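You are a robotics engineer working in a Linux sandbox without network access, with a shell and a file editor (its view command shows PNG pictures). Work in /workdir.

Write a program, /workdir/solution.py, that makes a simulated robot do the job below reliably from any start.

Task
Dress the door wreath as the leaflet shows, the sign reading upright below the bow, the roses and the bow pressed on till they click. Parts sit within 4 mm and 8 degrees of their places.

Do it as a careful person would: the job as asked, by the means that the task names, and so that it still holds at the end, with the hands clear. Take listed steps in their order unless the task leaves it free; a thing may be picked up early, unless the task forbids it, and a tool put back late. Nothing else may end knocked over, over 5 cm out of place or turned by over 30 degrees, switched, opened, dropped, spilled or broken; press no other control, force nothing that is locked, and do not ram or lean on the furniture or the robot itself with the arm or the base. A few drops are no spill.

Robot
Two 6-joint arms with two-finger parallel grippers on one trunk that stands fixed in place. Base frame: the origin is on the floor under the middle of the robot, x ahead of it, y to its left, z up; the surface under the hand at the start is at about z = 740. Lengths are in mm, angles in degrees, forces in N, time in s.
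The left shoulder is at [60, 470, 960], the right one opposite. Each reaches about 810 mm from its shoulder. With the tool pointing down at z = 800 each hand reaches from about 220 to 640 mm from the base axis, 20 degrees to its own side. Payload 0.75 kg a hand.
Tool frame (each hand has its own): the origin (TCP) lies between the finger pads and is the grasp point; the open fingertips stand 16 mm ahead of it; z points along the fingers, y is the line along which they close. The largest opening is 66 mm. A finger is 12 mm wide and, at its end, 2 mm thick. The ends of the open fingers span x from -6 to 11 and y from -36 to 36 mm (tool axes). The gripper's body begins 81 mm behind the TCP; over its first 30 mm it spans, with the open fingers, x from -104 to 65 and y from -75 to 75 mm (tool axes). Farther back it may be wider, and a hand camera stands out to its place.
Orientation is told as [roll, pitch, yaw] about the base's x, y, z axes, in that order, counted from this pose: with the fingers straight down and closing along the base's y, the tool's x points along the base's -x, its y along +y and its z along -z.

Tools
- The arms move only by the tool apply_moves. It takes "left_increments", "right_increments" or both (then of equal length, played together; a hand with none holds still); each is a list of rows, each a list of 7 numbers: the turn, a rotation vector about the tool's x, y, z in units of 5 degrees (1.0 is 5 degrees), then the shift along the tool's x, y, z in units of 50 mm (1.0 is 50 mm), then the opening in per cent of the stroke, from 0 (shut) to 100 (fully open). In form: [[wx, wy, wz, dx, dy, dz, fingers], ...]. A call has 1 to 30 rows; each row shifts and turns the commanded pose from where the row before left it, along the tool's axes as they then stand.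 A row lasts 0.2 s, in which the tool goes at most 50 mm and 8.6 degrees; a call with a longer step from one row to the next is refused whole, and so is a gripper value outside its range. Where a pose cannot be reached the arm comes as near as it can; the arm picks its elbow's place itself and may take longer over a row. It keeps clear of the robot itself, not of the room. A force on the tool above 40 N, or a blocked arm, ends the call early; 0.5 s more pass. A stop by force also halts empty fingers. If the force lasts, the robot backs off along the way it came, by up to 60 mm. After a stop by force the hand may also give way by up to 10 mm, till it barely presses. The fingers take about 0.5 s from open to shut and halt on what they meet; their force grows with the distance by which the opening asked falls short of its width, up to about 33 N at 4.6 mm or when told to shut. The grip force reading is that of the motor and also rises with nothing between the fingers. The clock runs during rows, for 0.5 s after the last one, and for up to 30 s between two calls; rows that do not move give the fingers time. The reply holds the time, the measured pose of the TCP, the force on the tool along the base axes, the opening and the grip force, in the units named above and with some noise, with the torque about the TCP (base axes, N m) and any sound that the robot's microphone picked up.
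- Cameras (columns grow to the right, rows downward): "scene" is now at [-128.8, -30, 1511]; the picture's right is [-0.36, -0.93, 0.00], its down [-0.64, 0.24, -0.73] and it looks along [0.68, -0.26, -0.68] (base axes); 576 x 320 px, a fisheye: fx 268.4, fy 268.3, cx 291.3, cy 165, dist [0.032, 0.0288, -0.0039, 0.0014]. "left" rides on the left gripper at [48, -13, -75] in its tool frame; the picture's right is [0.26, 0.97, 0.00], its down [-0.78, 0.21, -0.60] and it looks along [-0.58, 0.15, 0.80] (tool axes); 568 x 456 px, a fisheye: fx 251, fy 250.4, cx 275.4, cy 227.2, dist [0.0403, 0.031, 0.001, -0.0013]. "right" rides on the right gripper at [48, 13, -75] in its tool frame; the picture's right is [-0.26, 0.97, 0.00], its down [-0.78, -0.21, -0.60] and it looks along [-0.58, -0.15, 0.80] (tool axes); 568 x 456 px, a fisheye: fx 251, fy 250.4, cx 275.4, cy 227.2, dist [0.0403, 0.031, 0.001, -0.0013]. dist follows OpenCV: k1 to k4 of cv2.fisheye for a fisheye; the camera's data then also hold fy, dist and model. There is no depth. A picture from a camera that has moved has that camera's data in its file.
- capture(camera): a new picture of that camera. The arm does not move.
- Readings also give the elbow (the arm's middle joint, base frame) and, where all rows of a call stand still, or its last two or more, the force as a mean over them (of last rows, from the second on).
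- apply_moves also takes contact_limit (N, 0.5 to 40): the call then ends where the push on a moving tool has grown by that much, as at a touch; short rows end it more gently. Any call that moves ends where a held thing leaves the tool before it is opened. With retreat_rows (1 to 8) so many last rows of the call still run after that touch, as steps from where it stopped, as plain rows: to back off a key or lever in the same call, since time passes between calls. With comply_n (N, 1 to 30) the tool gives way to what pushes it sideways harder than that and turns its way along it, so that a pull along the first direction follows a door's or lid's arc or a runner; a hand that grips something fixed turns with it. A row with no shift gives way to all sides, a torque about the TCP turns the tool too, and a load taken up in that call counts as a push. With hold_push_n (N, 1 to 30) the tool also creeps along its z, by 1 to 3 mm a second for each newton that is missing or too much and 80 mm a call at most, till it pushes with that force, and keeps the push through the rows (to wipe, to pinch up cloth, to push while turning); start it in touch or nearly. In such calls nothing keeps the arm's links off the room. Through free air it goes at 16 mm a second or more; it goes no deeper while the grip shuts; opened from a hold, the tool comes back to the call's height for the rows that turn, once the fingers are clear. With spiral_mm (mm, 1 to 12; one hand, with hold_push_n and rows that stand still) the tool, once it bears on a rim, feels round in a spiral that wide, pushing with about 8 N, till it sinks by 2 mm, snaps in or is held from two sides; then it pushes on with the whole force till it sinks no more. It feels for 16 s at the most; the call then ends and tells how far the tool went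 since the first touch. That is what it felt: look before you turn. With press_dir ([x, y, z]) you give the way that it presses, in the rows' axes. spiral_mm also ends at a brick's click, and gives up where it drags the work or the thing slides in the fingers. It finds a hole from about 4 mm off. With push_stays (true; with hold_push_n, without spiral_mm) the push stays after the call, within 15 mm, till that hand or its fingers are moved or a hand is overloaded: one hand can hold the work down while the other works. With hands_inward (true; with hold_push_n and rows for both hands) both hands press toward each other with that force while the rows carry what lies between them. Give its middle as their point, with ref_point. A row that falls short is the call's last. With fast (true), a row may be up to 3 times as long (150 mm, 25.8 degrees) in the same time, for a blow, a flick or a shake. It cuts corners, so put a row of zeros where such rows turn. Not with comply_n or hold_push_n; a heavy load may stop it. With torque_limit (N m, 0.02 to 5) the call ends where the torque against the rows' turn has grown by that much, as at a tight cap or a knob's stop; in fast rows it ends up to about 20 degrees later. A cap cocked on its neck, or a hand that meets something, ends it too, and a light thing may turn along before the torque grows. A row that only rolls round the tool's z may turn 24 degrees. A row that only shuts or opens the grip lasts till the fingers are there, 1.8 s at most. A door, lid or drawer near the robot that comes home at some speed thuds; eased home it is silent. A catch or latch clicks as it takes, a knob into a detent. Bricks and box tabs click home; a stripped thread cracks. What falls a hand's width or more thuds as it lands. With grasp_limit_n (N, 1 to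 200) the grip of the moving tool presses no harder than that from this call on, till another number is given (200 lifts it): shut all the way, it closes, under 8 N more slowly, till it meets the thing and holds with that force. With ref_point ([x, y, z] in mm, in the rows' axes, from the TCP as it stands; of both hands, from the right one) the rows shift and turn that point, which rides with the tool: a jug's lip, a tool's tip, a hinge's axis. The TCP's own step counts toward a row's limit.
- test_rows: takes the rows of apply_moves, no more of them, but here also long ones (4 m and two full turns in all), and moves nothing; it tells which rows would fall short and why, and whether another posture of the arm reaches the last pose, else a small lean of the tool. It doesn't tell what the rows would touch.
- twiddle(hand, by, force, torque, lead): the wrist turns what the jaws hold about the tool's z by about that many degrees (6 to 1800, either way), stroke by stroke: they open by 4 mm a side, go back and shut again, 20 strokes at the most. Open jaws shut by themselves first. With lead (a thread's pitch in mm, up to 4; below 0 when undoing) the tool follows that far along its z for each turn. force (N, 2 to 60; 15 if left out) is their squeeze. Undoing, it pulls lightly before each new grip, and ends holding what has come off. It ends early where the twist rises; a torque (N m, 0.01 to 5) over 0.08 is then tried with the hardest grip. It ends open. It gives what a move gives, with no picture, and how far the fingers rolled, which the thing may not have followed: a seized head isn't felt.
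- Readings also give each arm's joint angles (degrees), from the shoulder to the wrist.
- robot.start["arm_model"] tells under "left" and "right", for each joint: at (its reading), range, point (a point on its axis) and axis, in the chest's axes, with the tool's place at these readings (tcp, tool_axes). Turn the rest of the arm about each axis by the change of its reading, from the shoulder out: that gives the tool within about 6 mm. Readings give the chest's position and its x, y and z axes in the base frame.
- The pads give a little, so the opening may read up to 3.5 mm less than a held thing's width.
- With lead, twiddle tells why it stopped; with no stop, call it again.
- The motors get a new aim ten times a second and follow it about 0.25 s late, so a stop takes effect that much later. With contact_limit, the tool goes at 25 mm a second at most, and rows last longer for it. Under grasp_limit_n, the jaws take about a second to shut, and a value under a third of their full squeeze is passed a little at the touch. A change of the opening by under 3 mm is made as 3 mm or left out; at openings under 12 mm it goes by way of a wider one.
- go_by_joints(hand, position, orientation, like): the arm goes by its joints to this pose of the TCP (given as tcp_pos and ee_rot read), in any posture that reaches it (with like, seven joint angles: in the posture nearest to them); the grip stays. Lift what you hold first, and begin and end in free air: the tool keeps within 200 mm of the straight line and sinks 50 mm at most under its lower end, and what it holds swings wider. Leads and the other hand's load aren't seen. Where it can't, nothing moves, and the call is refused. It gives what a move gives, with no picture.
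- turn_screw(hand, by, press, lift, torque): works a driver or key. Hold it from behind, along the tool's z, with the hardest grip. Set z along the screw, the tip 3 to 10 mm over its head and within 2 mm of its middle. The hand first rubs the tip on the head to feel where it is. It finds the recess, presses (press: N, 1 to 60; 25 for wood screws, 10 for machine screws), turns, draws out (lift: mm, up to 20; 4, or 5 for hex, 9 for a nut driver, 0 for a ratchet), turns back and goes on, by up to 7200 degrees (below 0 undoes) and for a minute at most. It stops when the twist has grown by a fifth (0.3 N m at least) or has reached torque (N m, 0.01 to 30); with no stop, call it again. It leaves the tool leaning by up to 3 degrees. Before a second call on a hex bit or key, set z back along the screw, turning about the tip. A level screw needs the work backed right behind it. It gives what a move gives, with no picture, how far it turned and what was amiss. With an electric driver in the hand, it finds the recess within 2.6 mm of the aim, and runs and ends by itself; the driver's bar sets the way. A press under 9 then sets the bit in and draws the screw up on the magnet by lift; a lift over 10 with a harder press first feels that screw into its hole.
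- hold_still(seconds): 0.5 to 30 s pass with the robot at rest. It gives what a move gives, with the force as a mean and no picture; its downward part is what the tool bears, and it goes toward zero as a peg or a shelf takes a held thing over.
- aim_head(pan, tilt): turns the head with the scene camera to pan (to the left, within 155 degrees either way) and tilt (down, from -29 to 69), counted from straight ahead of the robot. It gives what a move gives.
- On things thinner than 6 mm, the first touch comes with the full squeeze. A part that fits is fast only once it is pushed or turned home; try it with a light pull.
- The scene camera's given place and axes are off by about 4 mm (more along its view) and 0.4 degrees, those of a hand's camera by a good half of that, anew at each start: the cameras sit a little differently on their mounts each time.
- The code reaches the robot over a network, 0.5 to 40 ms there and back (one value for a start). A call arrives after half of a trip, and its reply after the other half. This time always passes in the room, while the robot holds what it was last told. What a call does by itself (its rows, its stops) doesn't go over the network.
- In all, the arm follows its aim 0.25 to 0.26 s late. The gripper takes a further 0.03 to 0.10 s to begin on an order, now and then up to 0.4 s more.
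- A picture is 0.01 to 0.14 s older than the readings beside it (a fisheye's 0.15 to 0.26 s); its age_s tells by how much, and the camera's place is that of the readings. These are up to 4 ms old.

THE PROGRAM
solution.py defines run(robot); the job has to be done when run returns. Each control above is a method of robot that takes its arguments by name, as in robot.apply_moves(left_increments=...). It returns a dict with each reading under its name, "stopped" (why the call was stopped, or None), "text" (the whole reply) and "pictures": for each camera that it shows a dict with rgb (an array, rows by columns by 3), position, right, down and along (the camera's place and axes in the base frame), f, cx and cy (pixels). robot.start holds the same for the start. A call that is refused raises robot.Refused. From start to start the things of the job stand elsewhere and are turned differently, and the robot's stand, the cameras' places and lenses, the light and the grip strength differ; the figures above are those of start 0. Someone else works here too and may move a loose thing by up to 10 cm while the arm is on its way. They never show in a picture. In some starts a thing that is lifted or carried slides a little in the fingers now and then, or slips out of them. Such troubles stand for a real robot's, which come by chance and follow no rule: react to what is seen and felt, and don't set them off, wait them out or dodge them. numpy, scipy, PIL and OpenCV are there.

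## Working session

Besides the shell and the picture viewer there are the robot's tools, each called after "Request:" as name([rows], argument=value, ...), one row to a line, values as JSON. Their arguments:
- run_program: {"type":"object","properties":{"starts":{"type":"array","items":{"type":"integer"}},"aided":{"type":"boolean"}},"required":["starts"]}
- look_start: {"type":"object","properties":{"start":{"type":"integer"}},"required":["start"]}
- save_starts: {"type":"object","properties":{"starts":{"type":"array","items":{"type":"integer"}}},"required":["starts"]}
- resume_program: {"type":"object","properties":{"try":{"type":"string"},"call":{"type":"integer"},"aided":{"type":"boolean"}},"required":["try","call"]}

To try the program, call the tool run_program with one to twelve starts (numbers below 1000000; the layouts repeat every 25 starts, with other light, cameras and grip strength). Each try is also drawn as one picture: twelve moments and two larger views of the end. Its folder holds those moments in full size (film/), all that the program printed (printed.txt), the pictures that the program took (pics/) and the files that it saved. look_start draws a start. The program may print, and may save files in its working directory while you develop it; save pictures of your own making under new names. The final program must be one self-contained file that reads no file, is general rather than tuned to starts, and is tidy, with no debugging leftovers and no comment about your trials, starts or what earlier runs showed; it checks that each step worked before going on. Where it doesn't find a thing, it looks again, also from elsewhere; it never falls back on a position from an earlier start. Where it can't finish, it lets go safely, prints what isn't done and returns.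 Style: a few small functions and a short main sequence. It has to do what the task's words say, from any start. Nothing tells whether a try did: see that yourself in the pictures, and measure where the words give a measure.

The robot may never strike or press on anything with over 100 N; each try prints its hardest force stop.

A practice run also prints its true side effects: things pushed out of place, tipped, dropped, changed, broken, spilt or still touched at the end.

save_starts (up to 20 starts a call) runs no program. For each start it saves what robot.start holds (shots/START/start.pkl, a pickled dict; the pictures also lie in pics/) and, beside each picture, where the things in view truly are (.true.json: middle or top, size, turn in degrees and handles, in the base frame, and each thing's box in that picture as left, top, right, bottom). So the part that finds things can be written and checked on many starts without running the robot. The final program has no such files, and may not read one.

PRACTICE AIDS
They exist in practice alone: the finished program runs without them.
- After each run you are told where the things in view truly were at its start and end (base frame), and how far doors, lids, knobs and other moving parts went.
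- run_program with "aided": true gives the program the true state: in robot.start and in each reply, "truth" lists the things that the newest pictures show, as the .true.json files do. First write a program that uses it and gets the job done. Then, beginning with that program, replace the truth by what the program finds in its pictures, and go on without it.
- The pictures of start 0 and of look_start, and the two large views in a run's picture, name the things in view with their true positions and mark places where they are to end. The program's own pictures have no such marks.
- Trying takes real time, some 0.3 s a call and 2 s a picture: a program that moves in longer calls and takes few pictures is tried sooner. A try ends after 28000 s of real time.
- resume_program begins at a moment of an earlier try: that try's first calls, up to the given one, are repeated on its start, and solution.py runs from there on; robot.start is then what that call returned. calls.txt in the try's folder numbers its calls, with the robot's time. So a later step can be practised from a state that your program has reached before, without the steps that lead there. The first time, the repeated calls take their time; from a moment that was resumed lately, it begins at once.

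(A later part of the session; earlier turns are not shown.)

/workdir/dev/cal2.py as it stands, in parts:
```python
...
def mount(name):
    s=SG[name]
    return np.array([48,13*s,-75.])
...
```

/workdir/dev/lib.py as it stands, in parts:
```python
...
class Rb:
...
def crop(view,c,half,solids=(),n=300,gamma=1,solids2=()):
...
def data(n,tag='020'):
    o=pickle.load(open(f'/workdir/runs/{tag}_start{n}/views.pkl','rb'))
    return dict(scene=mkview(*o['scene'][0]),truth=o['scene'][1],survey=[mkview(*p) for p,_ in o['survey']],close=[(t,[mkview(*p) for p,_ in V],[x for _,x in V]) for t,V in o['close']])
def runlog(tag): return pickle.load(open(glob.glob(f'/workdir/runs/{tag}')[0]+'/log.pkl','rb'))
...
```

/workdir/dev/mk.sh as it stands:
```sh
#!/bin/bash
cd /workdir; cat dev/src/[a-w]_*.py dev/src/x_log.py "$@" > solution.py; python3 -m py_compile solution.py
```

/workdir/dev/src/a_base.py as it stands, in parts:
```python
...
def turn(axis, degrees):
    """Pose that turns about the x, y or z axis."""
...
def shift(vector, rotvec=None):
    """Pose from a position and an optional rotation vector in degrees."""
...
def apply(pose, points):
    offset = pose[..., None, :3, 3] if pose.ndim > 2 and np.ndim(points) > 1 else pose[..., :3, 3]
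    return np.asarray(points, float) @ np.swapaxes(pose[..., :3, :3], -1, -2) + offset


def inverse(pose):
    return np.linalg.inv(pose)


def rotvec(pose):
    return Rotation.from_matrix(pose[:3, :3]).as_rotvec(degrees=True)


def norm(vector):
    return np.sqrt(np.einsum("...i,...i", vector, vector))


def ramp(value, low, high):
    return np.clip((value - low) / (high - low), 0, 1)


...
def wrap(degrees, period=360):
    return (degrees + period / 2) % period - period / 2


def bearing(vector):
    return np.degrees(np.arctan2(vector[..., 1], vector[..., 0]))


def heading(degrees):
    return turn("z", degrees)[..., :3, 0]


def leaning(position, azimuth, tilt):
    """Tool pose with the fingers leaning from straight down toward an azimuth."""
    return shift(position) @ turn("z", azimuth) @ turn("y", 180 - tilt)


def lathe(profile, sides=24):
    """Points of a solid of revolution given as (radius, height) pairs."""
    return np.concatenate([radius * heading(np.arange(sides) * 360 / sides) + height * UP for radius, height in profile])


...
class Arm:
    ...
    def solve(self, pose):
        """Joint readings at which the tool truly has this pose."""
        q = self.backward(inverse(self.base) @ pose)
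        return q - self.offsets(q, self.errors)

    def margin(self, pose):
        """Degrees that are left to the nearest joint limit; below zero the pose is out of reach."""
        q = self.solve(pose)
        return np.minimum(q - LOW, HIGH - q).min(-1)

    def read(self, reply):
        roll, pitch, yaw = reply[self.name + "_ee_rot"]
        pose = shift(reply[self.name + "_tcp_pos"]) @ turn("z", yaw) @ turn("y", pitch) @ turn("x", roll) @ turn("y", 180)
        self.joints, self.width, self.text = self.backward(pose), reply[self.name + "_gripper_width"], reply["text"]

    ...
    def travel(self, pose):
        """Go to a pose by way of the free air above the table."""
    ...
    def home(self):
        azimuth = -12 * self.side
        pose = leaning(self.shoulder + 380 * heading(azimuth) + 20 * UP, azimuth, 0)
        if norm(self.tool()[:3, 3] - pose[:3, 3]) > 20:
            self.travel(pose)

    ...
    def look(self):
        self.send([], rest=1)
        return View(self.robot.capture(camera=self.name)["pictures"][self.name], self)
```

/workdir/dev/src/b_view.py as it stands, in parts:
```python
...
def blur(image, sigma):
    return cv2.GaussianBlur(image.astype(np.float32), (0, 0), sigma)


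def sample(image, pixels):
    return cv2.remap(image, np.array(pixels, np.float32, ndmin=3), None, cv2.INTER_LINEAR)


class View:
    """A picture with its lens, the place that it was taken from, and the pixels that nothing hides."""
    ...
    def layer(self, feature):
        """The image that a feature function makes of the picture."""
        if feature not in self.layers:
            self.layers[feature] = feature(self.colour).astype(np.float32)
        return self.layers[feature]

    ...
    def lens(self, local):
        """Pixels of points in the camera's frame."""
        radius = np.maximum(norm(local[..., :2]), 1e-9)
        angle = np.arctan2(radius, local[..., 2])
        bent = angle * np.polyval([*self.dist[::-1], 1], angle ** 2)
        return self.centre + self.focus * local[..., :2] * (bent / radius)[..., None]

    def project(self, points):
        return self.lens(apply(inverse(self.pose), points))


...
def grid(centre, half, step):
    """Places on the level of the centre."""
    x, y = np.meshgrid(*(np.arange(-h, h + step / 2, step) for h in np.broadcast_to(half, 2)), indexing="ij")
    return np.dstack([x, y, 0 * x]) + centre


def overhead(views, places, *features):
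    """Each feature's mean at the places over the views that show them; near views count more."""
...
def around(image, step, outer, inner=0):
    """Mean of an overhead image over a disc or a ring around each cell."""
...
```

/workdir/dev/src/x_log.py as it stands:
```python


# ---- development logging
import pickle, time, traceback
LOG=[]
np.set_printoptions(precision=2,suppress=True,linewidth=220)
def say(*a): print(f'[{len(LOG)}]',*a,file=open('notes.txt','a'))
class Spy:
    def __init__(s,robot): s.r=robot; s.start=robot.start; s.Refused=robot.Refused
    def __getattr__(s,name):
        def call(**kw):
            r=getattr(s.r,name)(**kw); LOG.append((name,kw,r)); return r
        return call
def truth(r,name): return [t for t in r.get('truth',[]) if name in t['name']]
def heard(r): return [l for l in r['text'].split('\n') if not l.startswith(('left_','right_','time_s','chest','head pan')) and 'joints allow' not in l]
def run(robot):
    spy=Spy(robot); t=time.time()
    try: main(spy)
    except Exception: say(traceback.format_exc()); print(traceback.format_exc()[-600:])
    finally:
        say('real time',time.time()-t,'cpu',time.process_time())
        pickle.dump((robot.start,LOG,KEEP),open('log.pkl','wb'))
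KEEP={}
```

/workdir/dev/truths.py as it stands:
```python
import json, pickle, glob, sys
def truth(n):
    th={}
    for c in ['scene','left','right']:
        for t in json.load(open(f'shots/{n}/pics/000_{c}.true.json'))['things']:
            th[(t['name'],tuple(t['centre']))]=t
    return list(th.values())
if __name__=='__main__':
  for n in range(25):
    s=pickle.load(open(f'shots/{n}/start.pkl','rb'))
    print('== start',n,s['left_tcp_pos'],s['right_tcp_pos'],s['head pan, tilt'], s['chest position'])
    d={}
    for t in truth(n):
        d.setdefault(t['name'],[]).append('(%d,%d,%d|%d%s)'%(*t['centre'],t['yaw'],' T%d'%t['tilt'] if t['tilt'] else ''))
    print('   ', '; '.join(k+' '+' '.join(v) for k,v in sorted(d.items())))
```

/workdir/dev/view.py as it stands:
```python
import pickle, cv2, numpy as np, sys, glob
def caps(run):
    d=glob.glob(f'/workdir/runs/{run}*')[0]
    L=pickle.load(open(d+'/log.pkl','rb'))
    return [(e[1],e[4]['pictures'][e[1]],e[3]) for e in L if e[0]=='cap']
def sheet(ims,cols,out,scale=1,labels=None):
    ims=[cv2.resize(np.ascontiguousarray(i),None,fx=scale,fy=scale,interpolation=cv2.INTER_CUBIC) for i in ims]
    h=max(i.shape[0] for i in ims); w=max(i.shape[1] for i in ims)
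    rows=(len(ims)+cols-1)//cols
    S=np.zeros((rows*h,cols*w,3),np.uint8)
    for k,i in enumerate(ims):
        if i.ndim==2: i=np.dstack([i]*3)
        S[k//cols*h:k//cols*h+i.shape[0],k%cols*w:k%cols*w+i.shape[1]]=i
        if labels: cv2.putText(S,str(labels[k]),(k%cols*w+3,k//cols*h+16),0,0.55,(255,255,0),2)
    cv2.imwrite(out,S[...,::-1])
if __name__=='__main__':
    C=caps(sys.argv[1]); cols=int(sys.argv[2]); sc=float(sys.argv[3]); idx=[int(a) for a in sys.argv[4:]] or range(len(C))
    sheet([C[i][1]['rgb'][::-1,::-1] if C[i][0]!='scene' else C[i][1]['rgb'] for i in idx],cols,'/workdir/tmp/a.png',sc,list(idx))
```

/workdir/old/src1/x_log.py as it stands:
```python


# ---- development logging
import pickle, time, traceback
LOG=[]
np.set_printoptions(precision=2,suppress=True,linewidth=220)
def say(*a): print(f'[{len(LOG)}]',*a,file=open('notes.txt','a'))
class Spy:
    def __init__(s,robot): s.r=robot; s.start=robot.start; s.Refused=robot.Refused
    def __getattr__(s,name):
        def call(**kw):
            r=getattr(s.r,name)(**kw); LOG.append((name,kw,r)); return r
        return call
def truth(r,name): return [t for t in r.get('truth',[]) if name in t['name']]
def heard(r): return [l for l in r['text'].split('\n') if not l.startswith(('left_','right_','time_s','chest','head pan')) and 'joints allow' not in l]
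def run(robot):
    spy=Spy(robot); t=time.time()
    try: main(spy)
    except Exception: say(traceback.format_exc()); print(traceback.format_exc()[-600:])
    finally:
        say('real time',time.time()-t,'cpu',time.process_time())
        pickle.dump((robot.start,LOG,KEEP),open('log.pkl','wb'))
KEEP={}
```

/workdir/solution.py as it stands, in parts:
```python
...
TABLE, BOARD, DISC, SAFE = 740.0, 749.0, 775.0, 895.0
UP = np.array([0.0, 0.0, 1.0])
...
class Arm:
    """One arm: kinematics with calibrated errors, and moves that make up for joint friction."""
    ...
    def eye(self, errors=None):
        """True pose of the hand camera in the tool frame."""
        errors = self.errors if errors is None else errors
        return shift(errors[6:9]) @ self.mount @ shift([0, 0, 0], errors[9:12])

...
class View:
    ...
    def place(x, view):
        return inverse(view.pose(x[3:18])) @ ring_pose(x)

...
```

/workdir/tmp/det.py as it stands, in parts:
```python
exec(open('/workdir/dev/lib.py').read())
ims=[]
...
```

View /workdir/tmp/a.png

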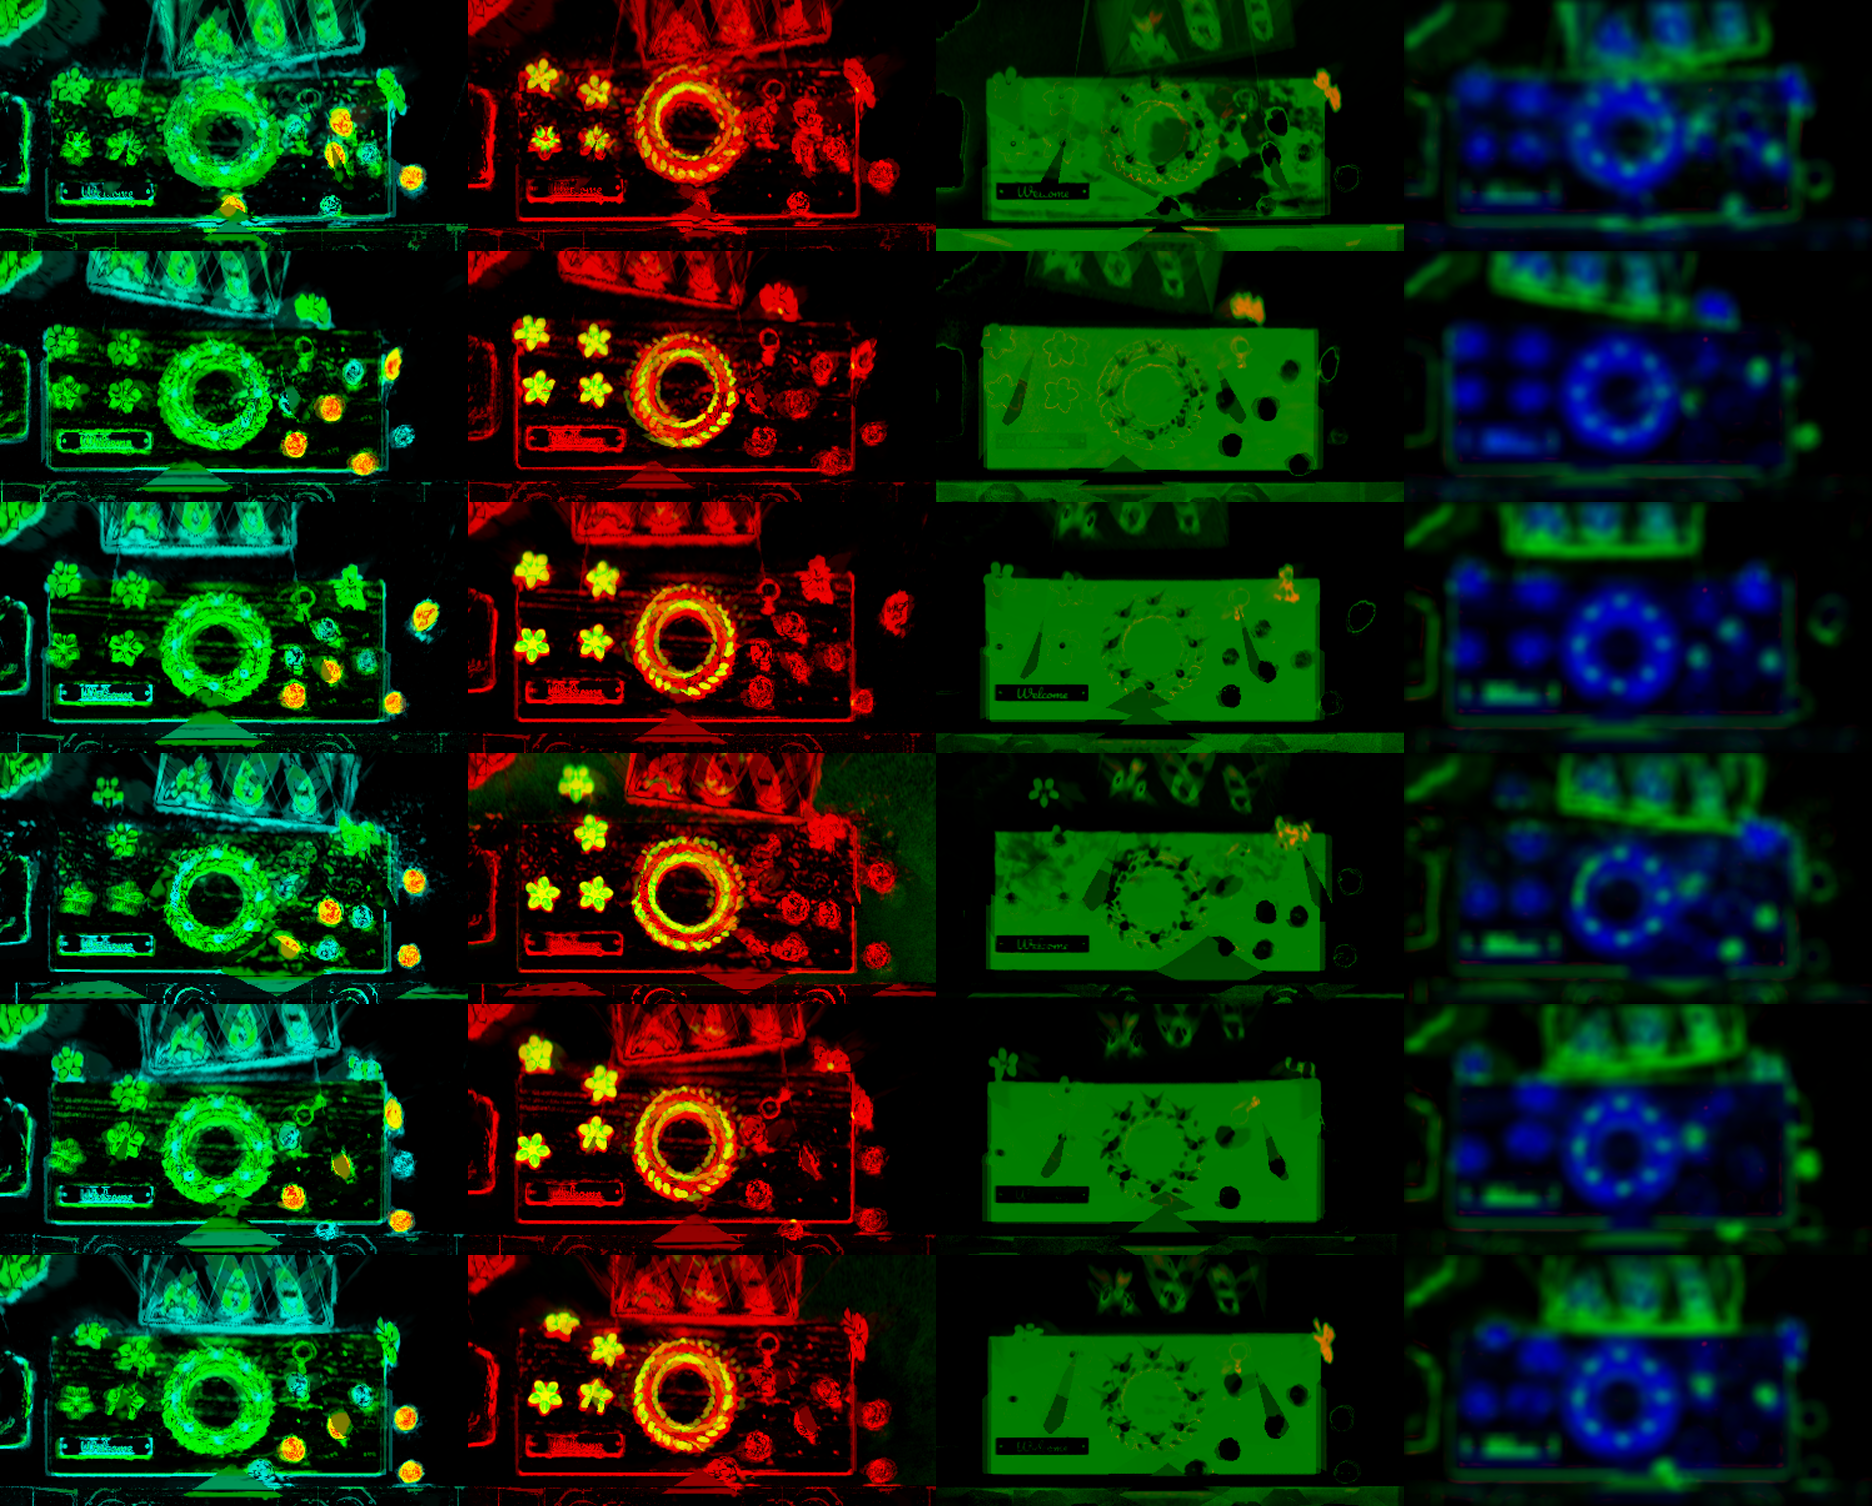

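```bash
cd /workdir; cat > dev/src/c_fit.py <<'E'
# ----------------------------------------------------------- outline fitting

def outline(project, solids, spacing=3.0):
    """Points on the outline of a union of convex solids, and their outward normals in the picture."""
    hulls = []
    for solid, pixels in zip(solids, np.split(project(np.concatenate(solids)), np.cumsum([len(s) for s in solids]))):
        order = cv2.convexHull(pixels.astype(np.float32), returnPoints=False)[:, 0]
        order = np.append(order, order[0])
        sides = np.diff(pixels[order], axis=0)
        lengths = norm(sides) + 1e-9
        along, outward = np.append(0, np.cumsum(lengths)), sides[:, ::-1] * [1, -1] / lengths[:, None]
        stops = np.arange(0, along[-1], spacing)
        side = np.searchsorted(along, stops, "right") - 1
        share = ((stops - along[side]) / lengths[side])[:, None]
        hulls.append((solid[order[side]] * (1 - share) + solid[order[side + 1]] * share, outward[side],
                      pixels[order[side]] + sides[side] * share, outward, (pixels[order[:-1]] * outward).sum(1)))
    points, normals, pixels = (np.concatenate([hull[k] for hull in hulls]) for k in range(3))
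    free = np.all([((pixels + 1.5 * normals) @ outward.T - levels).max(1) > 0.5 for *_, outward, levels in hulls], 0)
    return points[free], normals[free]


def edges(view, feature, pixels, normals, reach):
    """How far along each normal the thing seems to end, and how sure that is.

    Its edge is a change of colour with calm beyond it, or one at which the thing's feature falls."""
    steps = np.arange(-reach - 3, reach + 8)
    lines = pixels[:, None] + normals[:, None] * steps[:, None]
    colour, inside = sample(view.layer(np.sqrt), lines), sample(view.layer(feature), lines)
    change, at = norm(colour[:, 2:] - colour[:, :-2]), np.arange(2 * reach + 1) + 2
    before, peak, after = (change[:, at + k] for k in (-1, 0, 1))
    beyond = np.mean([change[:, at + k] for k in (3, 4, 5, 6)], 0)
    fall = ramp(inside[:, at - 1] - inside[:, at + 3], -0.15, 0.35)
    sure = (peak >= before) * (peak > after) * (peak / (peak + 0.04 + 3 * beyond) + peak / (peak + 0.04) * fall) / 2 * ramp(fall, -0.1, 0.2)
    best = np.arange(len(pixels)), np.argmax(sure * np.exp(-0.5 * (steps[at + 1] / reach) ** 2), 1)
    between = 0.5 * (before - after)[best] / np.minimum((before - 2 * peak + after)[best], -1e-6)
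    return best[1] - reach + np.clip(between, -0.5, 0.5), sure[best]


def fit(views, solids, feature, place, sigma, reaches, start=None):
    """Parameters that lay the solids' outline on the edges in the views, and how well it then lies.

    place(parameters, view) is the pose of the solids in the camera's frame; sigma is each parameter's spread."""
    sigma = np.array(sigma, float)
    x = 0 * sigma if start is None else start
    for reach in reaches:
        rows = [np.zeros((0, len(x) + len(views) + 2))]
        for view, bias in zip(views, 0.3 * np.eye(len(views))):
            pose = place(x, view)
            points, normals = outline(lambda p: view.lens(apply(pose, p)), solids)
            pixels, *moved = view.lens(apply(np.array([pose] + [place(x + step, view) for step in np.diag(sigma) / 100]), points))
            slopes = 100 * ((moved - pixels) * normals).sum(2).T
            found = np.c_[slopes, np.tile(bias, (len(pixels), 1)), np.transpose(edges(view, feature, pixels, normals, reach))]
            rows.append(found[sample(view.clear, pixels)[0] > 0.9])
        rows = np.concatenate(rows)
        slope, miss, sure = rows[:, :-2], rows[:, -2], rows[:, -1]
        pull, left = np.r_[-x / sigma, np.zeros(len(views))], miss
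        for scale in (1, 0.5, 0.3, 0.3):
            trust = 2 * sure ** 2 / (1 + (left / (scale * reach)) ** 2)
            step = np.linalg.solve(slope.T @ (slope * trust[:, None]) + np.eye(len(pull)), slope.T @ (trust * miss) + pull)
            left = miss - slope @ step
        x = x + step[:len(x)] * sigma
    return x, np.sum(sure * np.exp(-(left / 2.5) ** 2)) / (len(left) + 15)


def refine(views, solids, feature, pose, sigma, reaches=(8, 5, 3, 3), pivot=(0, 0, 0)):
    """The pose, shifted and turned about a pivot along the base's axes, that fits the views best, and how well."""
    pivot, eyes = apply(pose, pivot), {view: inverse(view.pose) for view in views}

    def moved(x):
        return shift(pivot + x[:3], x[3:]) @ shift(-pivot) @ pose

    x, score = fit(views, solids, feature, lambda x, view: eyes[view] @ moved(x), sigma, reaches)
    return moved(x), score


E
cat > dev/src/d_kinds.py <<'E'
# ------------------------------------------------------------------- parts
# A part's frame lies at the foot of its hole, with x toward the top of the wreath.

def rose_solids(wide, high):
    bloom = lathe([(9.3, 10), (18.5, 13.8), (23.7, 21.4), (26.1, 31.4), (25.3, 38.7), (14.9, 42.1)])
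    return [bloom * [wide, wide, high], lathe([(6, 0), (6, 10)], 12)]


def rosette_solids():
    half = np.array([(7, 3.1, 2.4), (14, 9, 4.5), (22, 13.1, 5.9), (30, 12.7, 6.4), (38, 8.7, 5.3), (44.7, 0, 3.2)])
    return [apply(turn("z", 72 * k - 90), np.r_[half, half * [1, -1, 1]]) for k in range(5)] + [lathe([(8, 0), (8, 10)], 16)]


def bow_solids():
    angle = np.arange(12) * np.pi / 6
    out, up = np.sin(angle / 2), np.sin(angle)
    half = [np.concatenate([apply(turn("z", swing), np.c_[length * out, side * (5 + 3.5 * out), 18.3 + height * up])
                            for side in (-1, 1)]) for swing, length, height in ((73, 40.4, 7), (102.2, 34.6, 8.1))]
    half.append(np.array([(-5, 0, 18.6), (-4, 7, 18.6), (-37, 25, 9.7), (-44, 10, 10.3)]))
    return half + [solid * [1, -1, 1] for solid in half] + [lathe([(4, 17), (6.5, 22), (4, 28)], 8), lathe([(6, 0), (6, 14)], 12)]


def loop_solids():
    return [lathe([(8, 0), (8, 10)], 16), box((6, 27), (-3.5, 3.5), (0, 3)), lathe([(23.2, 0.7), (23.2, 3.2)], 32) + [48, 0, 0]]


class Kind:
    """What the parts of one sort have in common."""

    def __init__(self, name, solids, feature, middle):
        self.name, self.solids, self.feature, self.middle = name, solids, feature, np.array(middle, float)


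RED = Kind("red rose", rose_solids(1, 1), redness, (0, 0, 27))
WHITE = Kind("white rose", rose_solids(0.87, 0.96), greyness, (0, 0, 26))
ROSETTE = Kind("leaf rosette", rosette_solids(), greenness, (0, 0, 5))
BOW = Kind("bow", bow_solids(), goldness, (-6, 0, 18))
LOOP = Kind("hanging loop", loop_solids(), novelty, (48, 0, 2))
SIGN = Kind("sign", [box((-20, 20), (-112, 112), (0, 5))], greyness, (0, 0, 5))


E
cat >> dev/lib.py <<'E'
KN={'red rose head':RED,'white rose head':WHITE,'leaf rosette':ROSETTE,'gold bow':BOW,'hanging loop':LOOP,'welcome sign':SIGN}
def tpose(t):
    k=KN[t['name']]; off={BOW:[12,0,0],LOOP:[-31.5,0,0],ROSETTE:[0,4.2,0]}.get(k,[0,0,0]); z=t['foot_top_z'][0]
    if k is LOOP and z in(748,739): z+=1
    return shift([*t['centre'][:2],z])@turn('z',t['yaw']+90)@shift(off)
E
cat > tmp/f1.py <<'E'
exec(open('/workdir/dev/lib.py').read())
rng=np.random.default_rng(0); ims=[]; lab=[]; R={}
for n in(1,2,13,16,22,24):
    for t,V,T in data(n)['close']:
        if t['tilt']>5 or not V or T[-1] is None or norm(np.subtract(T[-1]['centre'],t['centre']))>2: continue
        k=KN[t['name']]; P=tpose(t); out=[]
        for rep in range(4):
            P0=shift(rng.normal(0,3.5,3)*[1,1,.8])@P@turn('z',rng.normal(0,1 if k is SIGN else 5)) if rep else P
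            t0=time.time(); Q,s=refine(V,k.solids,k.feature,P0,[5,5,5,3,3,8],(12,8,5,3,3),k.middle); dt=time.time()-t0
            out.append(np.r_[Q[:3,3]-P[:3,3],rotvec(Q@inverse(P)),s])
        out=np.array(out); R.setdefault(k.name,[]).append((n,out[0],abs(out[1:,:3]-out[0,:3]).max(),dt))
        if k in(WHITE,LOOP,SIGN,BOW) and len(ims)<40: ims.append(crop(V[len(ims)%len(V)],apply(Q,k.middle),125 if k is SIGN else 60 if k is LOOP else 48,[apply(Q,s) for s in k.solids],220)); lab.append(f'{n} {s:.2f}')
for k,r in R.items():
    print(k,round(r[0][3],2))
    for x in r: print('  ',x[0],x[1].round(1)[:6],round(x[1][6],2),'spread',round(x[2],1))
sheet(ims,8,'tmp/a.png',1,lab)
E
python3 tmp/f1.py
```

```text
leaf rosette 0.05
   1 [-2.2  0.7 -0.2 -0.4  0.1  0.3] 0.57 spread 0.0
   1 [-1.9  0.3  0.3 -0.5 -0.   0.6] 0.58 spread 0.0
   2 [ 3.8 -1.6  1.9 -0.3 -0.4 -0.5] 0.54 spread 0.0
   2 [ 1.7 -1.   1.7 -0.3 -0.4  0.2] 0.55 spread 0.0
   13 [ 1.1  0.4  1.6  0.2 -0.2 -0.4] 0.52 spread 6.9
   13 [ 0.1  0.2  0.8 -0.  -0.1 -0.3] 0.53 spread 0.0
   16 [-0.6 -0.3 -4.6 -0.4 -1.  -0.4] 0.33 spread 0.1
   16 [-0.8  0.  -1.6 -0.3  0.3  0.2] 0.49 spread 0.0
   22 [ 0.1 -0.4 -0.2 -0.2  0.2 -0.3] 0.44 spread 0.4
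   22 [ 0.3 -0.3 -0.3 -0.2 -0.1 -0.5] 0.51 spread 0.0
   24 [-1.2 -0.  -1.5 -0.4  0.4 -0.1] 0.54 spread 0.0
sign 0.04
   1 [-1.4 -1.2  2.4 -0.1  6.1  0.5] 0.64 spread 0.0
   2 [ 2.5  1.2 -0.5  0.1  0.6  0.1] 0.74 spread 0.0
   13 [-0.1  0.7  2.5  0.1  5.   0. ] 0.7 spread 0.0
   16 [ 1.4  0.4 -3.2 -1.5  1.6 -1.5] 0.61 spread 0.6
   22 [ 1.2  0.8 -0.7 -0.7  1.3 -0.6] 0.66 spread 0.0
   24 [ 0.8 -0.4  0.1 -0.2  4.4 -0.1] 0.62 spread 0.8
hanging loop 0.03
   1 [ 2.8  0.7 -2.1  2.1 -0.2 -0.3] 0.39 spread 0.2
   2 [-0.7 -0.5  0.2 -1.1  1.5  0.1] 0.5 spread 0.0
   13 [-0.7 -0.5 -0.1  0.5  2.7 -1.4] 0.5 spread 0.0
   16 [ 0.4 -0.7 -0.9 -0.2 -1.   2.5] 0.55 spread 0.0
   22 [ 1.7 -0.6  1.7 -0.6 -0.3  2. ] 0.5 spread 0.2
   24 [-1.6 -0.7 -0.7 -0.8  3.3 -0.2] 0.54 spread 0.0
red rose 0.03
   1 [-0.1 -7.7 -1.2 -1.4 -3.8 -3.9] 0.62 spread 1.0
   1 [ 3.9 -5.9  0.1 -4.   2.5 -3.7] 0.63 spread 0.2
   2 [-0.7 -1.   0.4 -0.7  1.2  4. ] 0.65 spread 0.2
   2 [-0.5 -1.5 -0.3 -2.5  1.8  5.4] 0.64 spread 0.3
   13 [-0.7 -0.7  1.3 -1.5  1.7  6.1] 0.67 spread 0.1
   13 [ 0.1 -0.   0.9 -0.1  0.9  5.4] 0.64 spread 0.2
   16 [-1.5 -1.8  0.4 -2.5  0.4  1.7] 0.63 spread 0.1
   16 [-2.1 -1.7 -0.3 -1.2  2.1 -4.6] 0.66 spread 0.2
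   22 [ 0.4 -0.5  1.  -0.5  1.2 -3.6] 0.68 spread 0.2
   22 [ 3.4 -1.2  1.9 -2.3 -3.3 -1.8] 0.68 spread 0.1
   24 [-2.  -0.5  0.9 -0.9  2.1 -1.6] 0.7 spread 0.1
   24 [-2.  -1.   0.2 -1.5  1.8  1.3] 0.7 spread 0.3
white rose 0.02
   1 [ 1.2 -8.8  5.9 -7.8 -0.3 -1.9] 0.18 spread 14.6
   1 [  2.6  -1.7   0.6  -0.8  -0.1 -13.1] 0.3 spread 7.3
   1 [ 6.8 -6.3  1.  -3.9  1.3 -0.2] 0.38 spread 2.1
   2 [ 2.  -1.4  0.3 -1.  -3.5 -3.4] 0.51 spread 0.4
   2 [ 0.6  2.4  0.4  5.2 -0.7  0.4] 0.52 spread 0.3
   2 [ 2.8 -3.5 -1.8  1.5  1.5 -5.9] 0.18 spread 5.3
   13 [ 0.1 -0.3  1.6 -0.6  0.8 -0.3] 0.43 spread 0.7
   13 [ 0.2 -1.9  2.2 -2.8  0.7 -1.7] 0.46 spread 0.0
   16 [-0.1 -1.  -0.2 -0.7 -2.5  0.9] 0.49 spread 0.4
   16 [-0.6 -0.1  0.5  0.6 -0.5  5.1] 0.43 spread 0.7
   16 [-0.6 -0.8 -0.4 -0.4 -1.   4.7] 0.5 spread 0.7
   22 [ 1.   0.8  2.7  1.  -1.   3.3] 0.46 spread 0.6
   22 [1.7 2.1 3.8 2.8 0.6 1.7] 0.35 spread 0.3
   24 [ 0.3  2.1  0.9  3.2 -1.8 -5.3] 0.49 spread 0.4
   24 [-1.1  1.3  0.   2.8  1.4  5.7] 0.5 spread 0.3
   24 [-0.7  0.1 -0.5 -0.5 -0.1 -1.7] 0.5 spread 1.4
bow 0.03
   2 [-0.  -0.1  1.   0.1 -1.1  0.2] 0.51 spread 0.0
   13 [ 0.3 -1.6  1.  -1.3 -0.1 -0.4] 0.47 spread 0.0
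   16 [-0.3 -1.3 -0.9 -0.2 -0.3 -0.2] 0.46 spread 0.1
```

View /workdir/tmp/a.png

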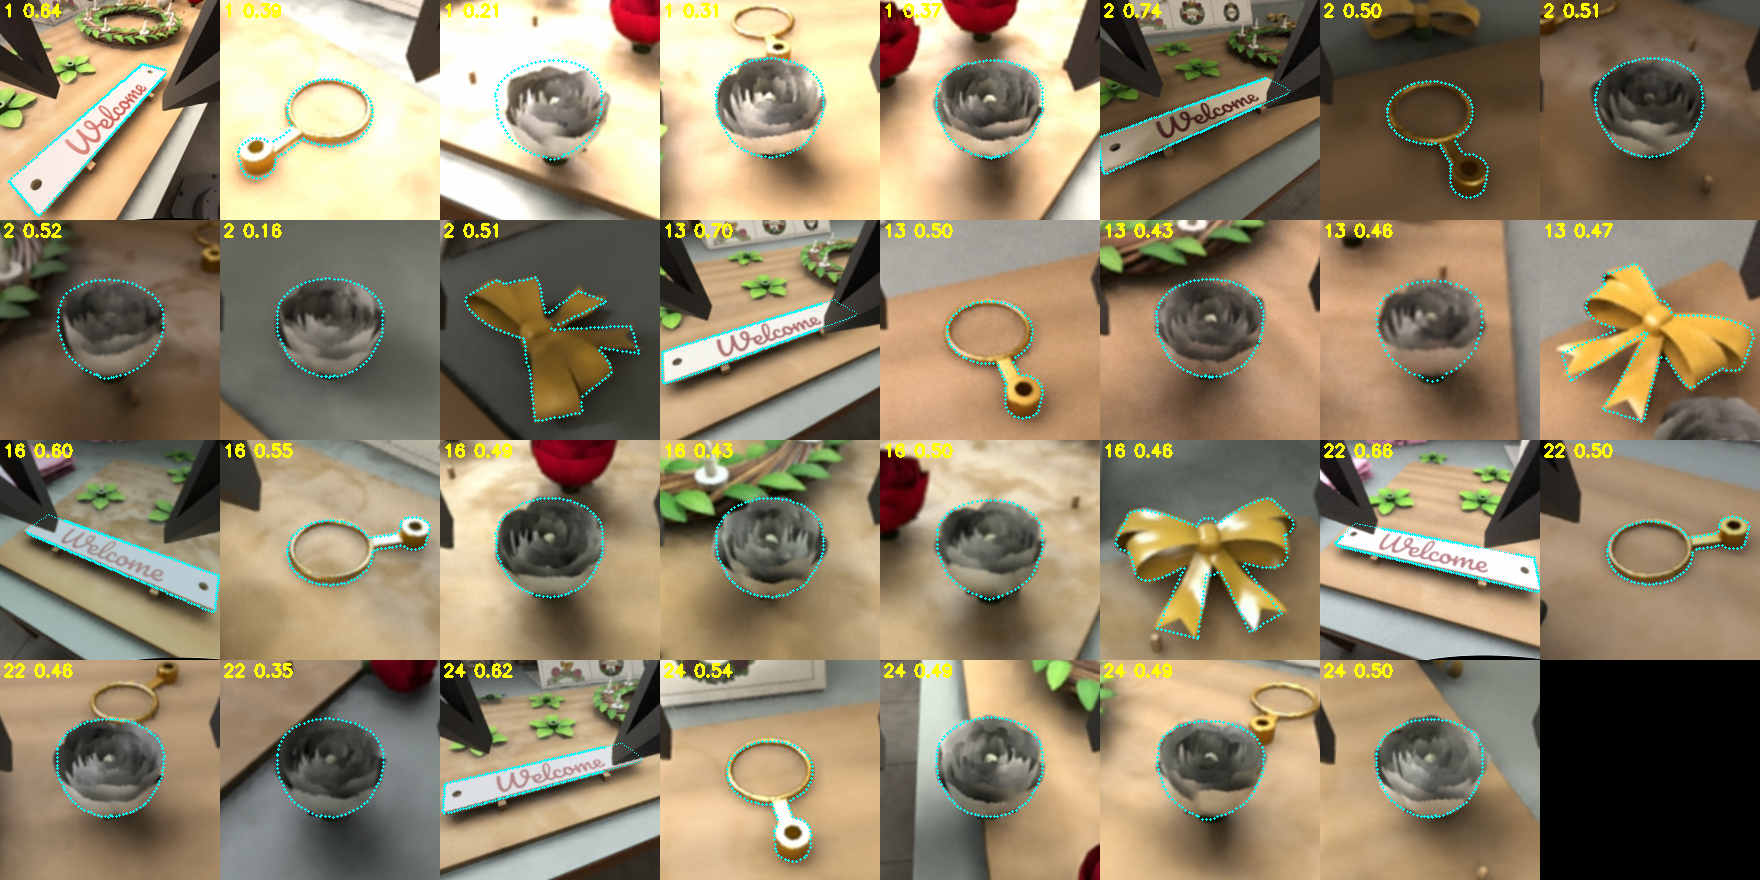

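```bash
cd /workdir; cat > dev/src/e_ring.py <<'E'
# -------------------------------------------------------------------- ring

PEGS = 100 * heading(45 * np.arange(8))
ERROR_SIGMA = [1.5, 1, 1, 3, 2, 3, 2, 2, 2, 0.3, 0.3, 0.3, 0.3, 0.3, 0.3]


def peg_solids(covered=0.0):
    """What shows of a peg under parts of that thickness."""
    shank = [lathe([(3.2, covered), (3.2, 10)], 12)] if covered < 10 else []
    return shank + [lathe([(2.1, 10), (2.1, 17), (1.1, 20)], 12)] + ([] if covered else [lathe([(9, 0), (9, -1.2)])])


def ring_centre(views, near, half):
    """Middle of the best ring of leaves on the table, and how much of it shows."""
    places = grid([*near[:2], 770], half, 3)
    green, = overhead(views, places, greenness)
    score = around(green, 3, 122, 78) - 0.5 * around(green, 3, 55)
    return places.reshape(-1, 3)[score.argmax()] * [1, 1, 0] + DISC * UP, score.max()


def spot_pegs(view, near):
    """Bearings and pixels of the white peg discs, found without trusting the camera's pose."""
    centre = ring_centre([view], near, 190)[0] + UP
    places = grid(centre, 150, 1.5)
    white, clear = (sample(image, view.project(places)) for image in (view.colour.min(2), view.clear))
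    spots = (blur(white, 3) - blur(white, 9)) * (blur(clear, 4) > 0.97) * (abs(norm(places - centre) - 100) < 18)
    peaks = places[(spots == cv2.dilate(spots, np.ones((21, 21)))) & (spots > 0.45 * spots.max())]
    angles = bearing(peaks - centre)
    regular = abs(wrap(angles - peg_phase(angles), 45)) < 9
    return angles[regular], view.project(peaks[regular])


def peg_phase(angles):
    return np.degrees(np.angle(np.exp(8j * np.radians(angles)).sum())) / 8


def calibrate(arm, views, near):
    """The arm's errors and the bare ring's pose that agree best with the views, and each view's agreement."""
    spots = [spot_pegs(view, near) for view in views]
    yaw = peg_phase(np.concatenate([angles for angles, _ in spots]))
    sigma, solids = np.r_[6, 6, 10, ERROR_SIGMA], [solid + peg for peg in PEGS for solid in peg_solids()]

    def ring(x):
        return shift(near + [x[0], x[1], 0]) @ turn("z", yaw + x[2])

    def place(x, view):
        return inverse(arm.eye(view.joints, x[3:])) @ ring(x)

    def cost(x):
        misses = [view.lens(apply(place(x, view), PEGS[np.rint((angles - yaw) / 45).astype(int) % 8] + UP)) - pixels
                  for view, (angles, pixels) in zip(views, spots)]
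        return np.r_[np.concatenate(misses).ravel() / 2, x / sigma]

    x = least_squares(cost, least_squares(cost, 0 * sigma, loss="soft_l1").x, loss="cauchy").x
    x, _ = fit(views, solids, whiteness, place, sigma, (4, 3, 2, 2), x)
    return x[3:], ring(x), [fit([view], solids, whiteness, lambda _, v: place(x, v), [1], [2])[1] for view in views]


def viewpoint(arm, target, azimuth, tilt, distance, sight=(-0.33, 0.1, 0.94), lowest=855):
    """A reachable tool pose from which the hand camera sees a target along a line of sight, or None."""
    pose = leaning([0, 0, 0], azimuth, tilt)
    ray = pose[:3, :3] @ (np.array(sight) * [1, -arm.side, 1])
    poses = shift(target - np.outer(distance + np.arange(0, 250, 10), ray) - pose[:3, :3] @ arm.mount[:3, 3]) @ pose
    return next(iter(poses[(poses[:, 2, 3] >= lowest) & (arm.margin(poses) > 0)]), None)


def ring_views(arm, centre):
    """Pictures of the ring from postures that differ enough to tell the joints' errors apart."""
    views, toward = [], bearing(centre - arm.shoulder)
    for swing, tilt, spin, aside, distance in [(0, 10, 0, 0, 300), (-45, 20, -10, -40, 220), (-35, 35, 25, 30, 180),
                                               (0, 35, -30, 0, 170), (35, 35, -20, -30, 180), (45, 20, 10, 40, 220),
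                                               (25, 5, 20, 0, 200), (-25, 5, -20, 0, 200), (0, 25, 0, 0, 150)]:
        for short in range(0, 200, 30):
            target = centre + aside * heading(toward + 90) - short * heading(toward)
            pose = viewpoint(arm, target, toward + swing, tilt, distance)
            if pose is not None and arm.margin(pose @ turn("z", spin)) > 0:
                arm.travel(pose @ turn("z", spin))
                views.append(arm.look())
                break
    return views


E
cat > tmp/c1.py <<'E'
exec(open('/workdir/dev/lib.py').read())
ims=[]
for n in(1,2,13,16,22,24):
    start,L,K=runlog(f'020_start{n}')
    t=[t for t in truth0(n) if 'vine' in t['name']][0]; c=np.array([*t['centre'][:2],DISC])
    for name in('left','right'):
        a=Arm(Rb(start),name); a.width=66
        V=[View(r['pictures'][name],a) for nm,kw,r in L[:90] if nm=='capture' and kw['camera']==name][:9]
        t0=time.time(); e,ring,sc=calibrate(a,V,c)
        print(n,name,len(V),(ring[:3,3]-c).round(1),round(wrap(bearing(ring[:,0])-t['yaw'],45),1),e[:6].round(1),(e-K[name][0])[:9].round(1),np.round(sc,2),round(time.time()-t0,1))
        a.errors=e; v=V[-1]; v.pose=a.eye(v.joints,e)
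        p=min(apply(ring,PEGS),key=lambda p:norm(p-v.pose[:3,3]))
        ims.append(crop(v,p+10*UP,18,[s+p for s in peg_solids()],280))
sheet(ims,6,'tmp/a.png')
E
python3 tmp/c1.py
```

```text
1 left 9 [2.2 0.4 0. ] -0.5 [ 1.3  0.6 -0.7 -3.7 -0.  -0.2] [-0.  -0.   0.1  0.  -0.  -0.1  0.1 -0.1  0.1] [0.61 0.64 0.59 0.56 0.54 0.59 0.59 0.   0.  ] 2.6
1 right 8 [9.1 9.9 0. ] -0.3 [-0.3  0.7 -1.3  3.2 -2.7 -0.1] [-0.   0.3 -0.3  0.1 -0.1 -0.7 -0.2 -0.7 -2.2] [0.49 0.45 0.55 0.43 0.48 0.   0.   0.26] 2.1
2 left 9 [ 2.3 -2.4  0. ] -0.4 [ 0.3  0.2 -0.6  0.3 -1.2  2. ] [ 0.  -0.   0.  -0.   0.  -0.3  0.2  0.4  0.1] [0.64 0.66 0.6  0.65 0.61 0.62 0.   0.   0.57] 1.2
2 right 9 [-1.7 -2.1  0. ] -0.3 [ 0.3  0.3 -0.5 -2.   1.6  2.8] [-0.  -0.1  0.   0.  -0.  -0.   0.2  0.1  0.2] [0.63 0.62 0.58 0.56 0.56 0.6  0.66 0.65 0.62] 1.1
13 left 9 [ 2.4 -5.1  0. ] -0.1 [-1.  -0.3  0.1  3.8 -0.9 -0.5] [-0.  -0.1  0.1  0.  -0.   0.   0.2 -0.1  0.4] [0.66 0.66 0.65 0.6  0.56 0.62 0.64 0.   0.  ] 1.1
13 right 9 [-2.6  1.1  0. ] -0.3 [-1.7 -0.4  0.6  4.7  0.7 -2. ] [ 0.  -0.1  0.  -0.  -0.   0.  -0.   0.   0.4] [0.63 0.65 0.57 0.59 0.59 0.64 0.67 0.68 0.61] 1.3
16 left 9 [1.9 1.8 0. ] -0.2 [ 1.4  0.2  0.1 -4.1 -1.4  0.7] [-0.  -0.1  0.  -0.  -0.  -0.   0.2 -0.1  0.5] [0.61 0.63 0.59 0.56 0.5  0.58 0.61 0.63 0.58] 1.1
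16 right 8 [0.9 3.9 0. ] 0.3 [-0.9 -0.   0.1  3.3 -1.3  3.1] [-0.   0.  -0.1  0.   0.   0.   0.2  0.1 -0.3] [0.56 0.61 0.61 0.65 0.63 0.   0.   0.43] 1.0
22 left 9 [ 2.3 -1.2  0. ] -0.2 [ 0.7  0.4 -0.5 -1.4 -0.7  1.3] [-0.  -0.1  0.1  0.  -0.   0.   0.2 -0.1  0.4] [0.64 0.66 0.63 0.62 0.56 0.6  0.65 0.65 0.61] 1.7
22 right 7 [1.  1.9 0. ] -0.1 [-0.1  0.4 -1.   1.   0.7  3.4] [-0.  -0.1  0.   0.  -0.   0.   0.1  0.1  0.3] [0.64 0.63 0.58 0.59 0.57 0.65 0.62] 1.3
24 left 9 [0.8 4.2 0. ] 0.1 [ 2.3  0.7 -0.3 -7.3 -0.2 -0.8] [-0.  -0.1  0.  -0.  -0.1 -0.  -0.1 -0.1  0.5] [0.62 0.66 0.62 0.6  0.56 0.62 0.63 0.63 0.6 ] 2.2
24 right 7 [-1.4 -2.7  0. ] -0.1 [ 0.5 -0.1  0.5 -2.1 -0.3  2.4] [ 0.  -0.  -0.  -0.  -0.   0.  -0.1  0.   0.3] [0.65 0.64 0.59 0.61 0.63 0.66 0.61] 1.5
```

View /workdir/tmp/a.png

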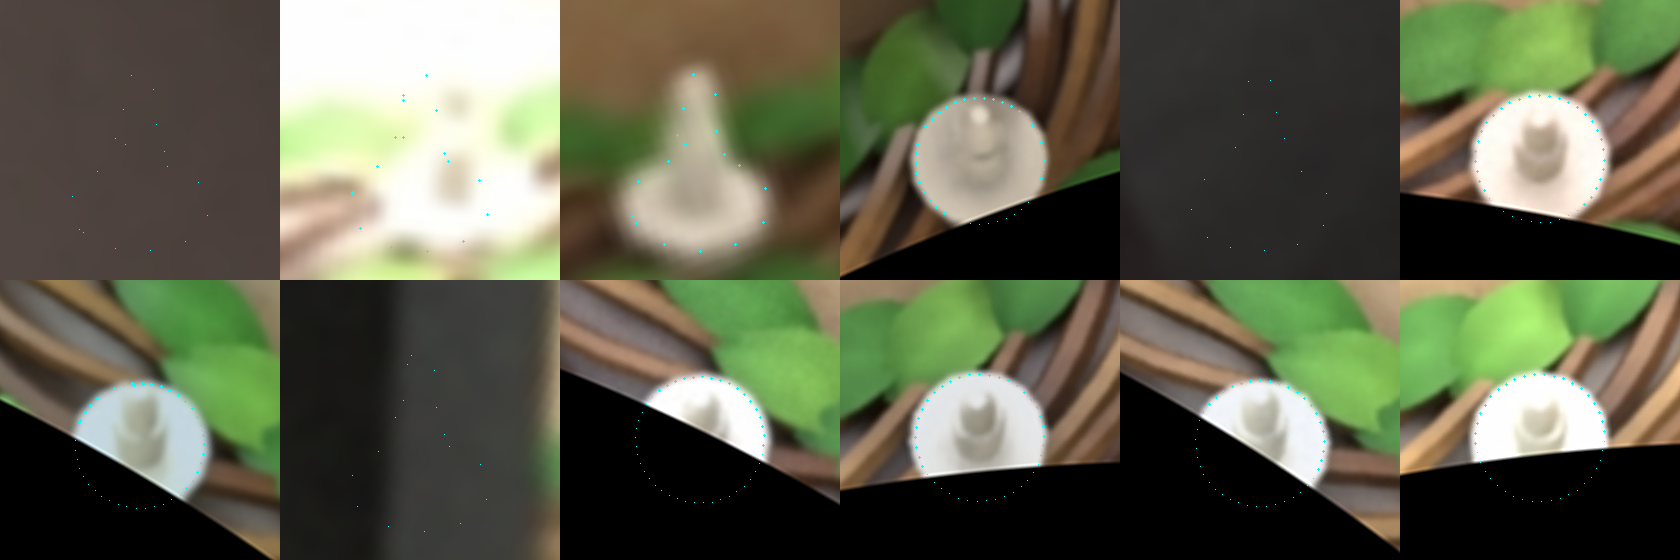

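```bash
cd /workdir; sed -i 's/\[lathe(\[(9, 0), (9, -1.2)\])\]/[lathe([(9.2, 0), (9.2, -1.2)])]/' dev/src/e_ring.py
cat >> dev/src/e_ring.py <<'E'
def views_of(arm, targets, distance, **sight):
    """A picture of each (target, swing, tilt); the hand swings less, or stays short of it, where it must."""
    views = []
    for target, swing, tilt in targets:
        toward = bearing(target - arm.shoulder)
        poses = (viewpoint(arm, target - short * heading(toward), toward + swing * share, tilt + 12 * (1 - share), distance, **sight)
                 for short in range(0, 200, 25) for share in (1, 0.6))
        pose = next((pose for pose in poses if pose is not None), None)
        if pose is not None:
            arm.travel(pose)
            views.append(arm.look())
    return views


def survey_views(arm, middle):
    """Pictures of the arm's half of the table, taken past the finger tips."""
    stops = [(-80, 420, 5), (130, 400, 20), (130, 220, 20), (-80, 230, 5), (-80, 40, 10), (100, 40, 20)]
    return views_of(arm, [(middle + [x, -arm.side * y, 0], 0, tilt) for x, y, tilt in stops], 290, sight=(-0.12, 0, 1))


def close_views(arm, target, distance=150):
    return views_of(arm, [(target, swing, tilt) for swing, tilt in ((-40, 20), (40, 20), (0, 5))], distance)


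E
cat > dev/e11.py <<'E'
def main(robot):
    A={n:Arm(robot,n) for n in('left','right')}
    for a in A.values(): a.home()
    robot.aim_head(pan=0,tilt=48)
    out={'cal':{},'close':[],'survey':{}}
    def pack(v,a):
        r=[x for x in LOG if x[0]=='capture']; return None
    REC=[]
    look=Arm.look
    def spy(a):
        v=look(a); r=LOG[-1][2]; v.pack=(r['pictures'][a.name]['rgb'],v.pose,v.focus,v.centre,v.dist,(a.name,v.tool,a.width)); v.truth=r['truth']; v.pic=r['pictures'][a.name]; return v
    Arm.look=spy
    for n,a in A.items():
        for rep in range(3):
            r=robot.capture(camera='scene'); sv=View(r['pictures']['scene']); c,s=ring_centre([sv],[490,30],(250,300))
            V=ring_views(a,c); a.home()
            e,ring,sc=calibrate(a,V,c); t=truth(robot.capture(camera='scene'),'vine ring')[0]
            say(n,'scene',c,s,'truth',t['centre'],'cal',ring[:3,3],e,np.round(sc,2))
            if min(sc)>.3: break
        a.errors=e; a.base=shift([*t['centre'][:2],DISC])@turn('z',wrap(t['yaw'],45))@inverse(ring)
        out['cal'][n]=([v.pic for v in V],c,e,a.base)
    r=robot.capture(camera='scene'); sv=View(r['pictures']['scene']); out['scene']=((r['pictures']['scene']['rgb'],sv.pose,sv.focus,sv.centre,sv.dist),r['truth'])
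    b=[t for t in robot.start['truth']+r['truth'] if 'board' in t['name']]
    mid=np.array([*(b[0]['centre'] if b else c)[:2],760.]); T={}
    for n,a in A.items():
        V=survey_views(a,mid); a.home(); out['survey'][n]=[(v.pack,v.truth) for v in V]
        for v in V:
            for t in v.truth: T[t['name'],tuple(t['centre'])]=t
    for a in A.values():
        for t in T.values():
            if not any(k in t['name'] for k in('rose','sign','loop','bow')): continue
            p=np.array(t['centre'],float)
            if (p[1]>mid[1])!=(a.name=='left'): continue
            if t['name'] in('leaf rosette','red rose head') and not t['tilt']>3 and sum(c[0]['name']==t['name'] for c in out['close'])>=1: continue
            V=close_views(a,p,200 if 'sign' in t['name'] else 150)
            out['close'].append((t,[(v.pack,min([x for x in v.truth if x['name']==t['name']] or [None],key=lambda x:0 if x is None else norm(x['centre']-p))) for v in V]))
        a.home()
    out['start']=robot.start
    pickle.dump(out,open('views.pkl','wb')); LOG[:]=[]
E
dev/mk.sh dev/e11.py; df -h /workdir | tail -1
```

```text
/dev/vda        252G  2.4G   79G   3% /
```

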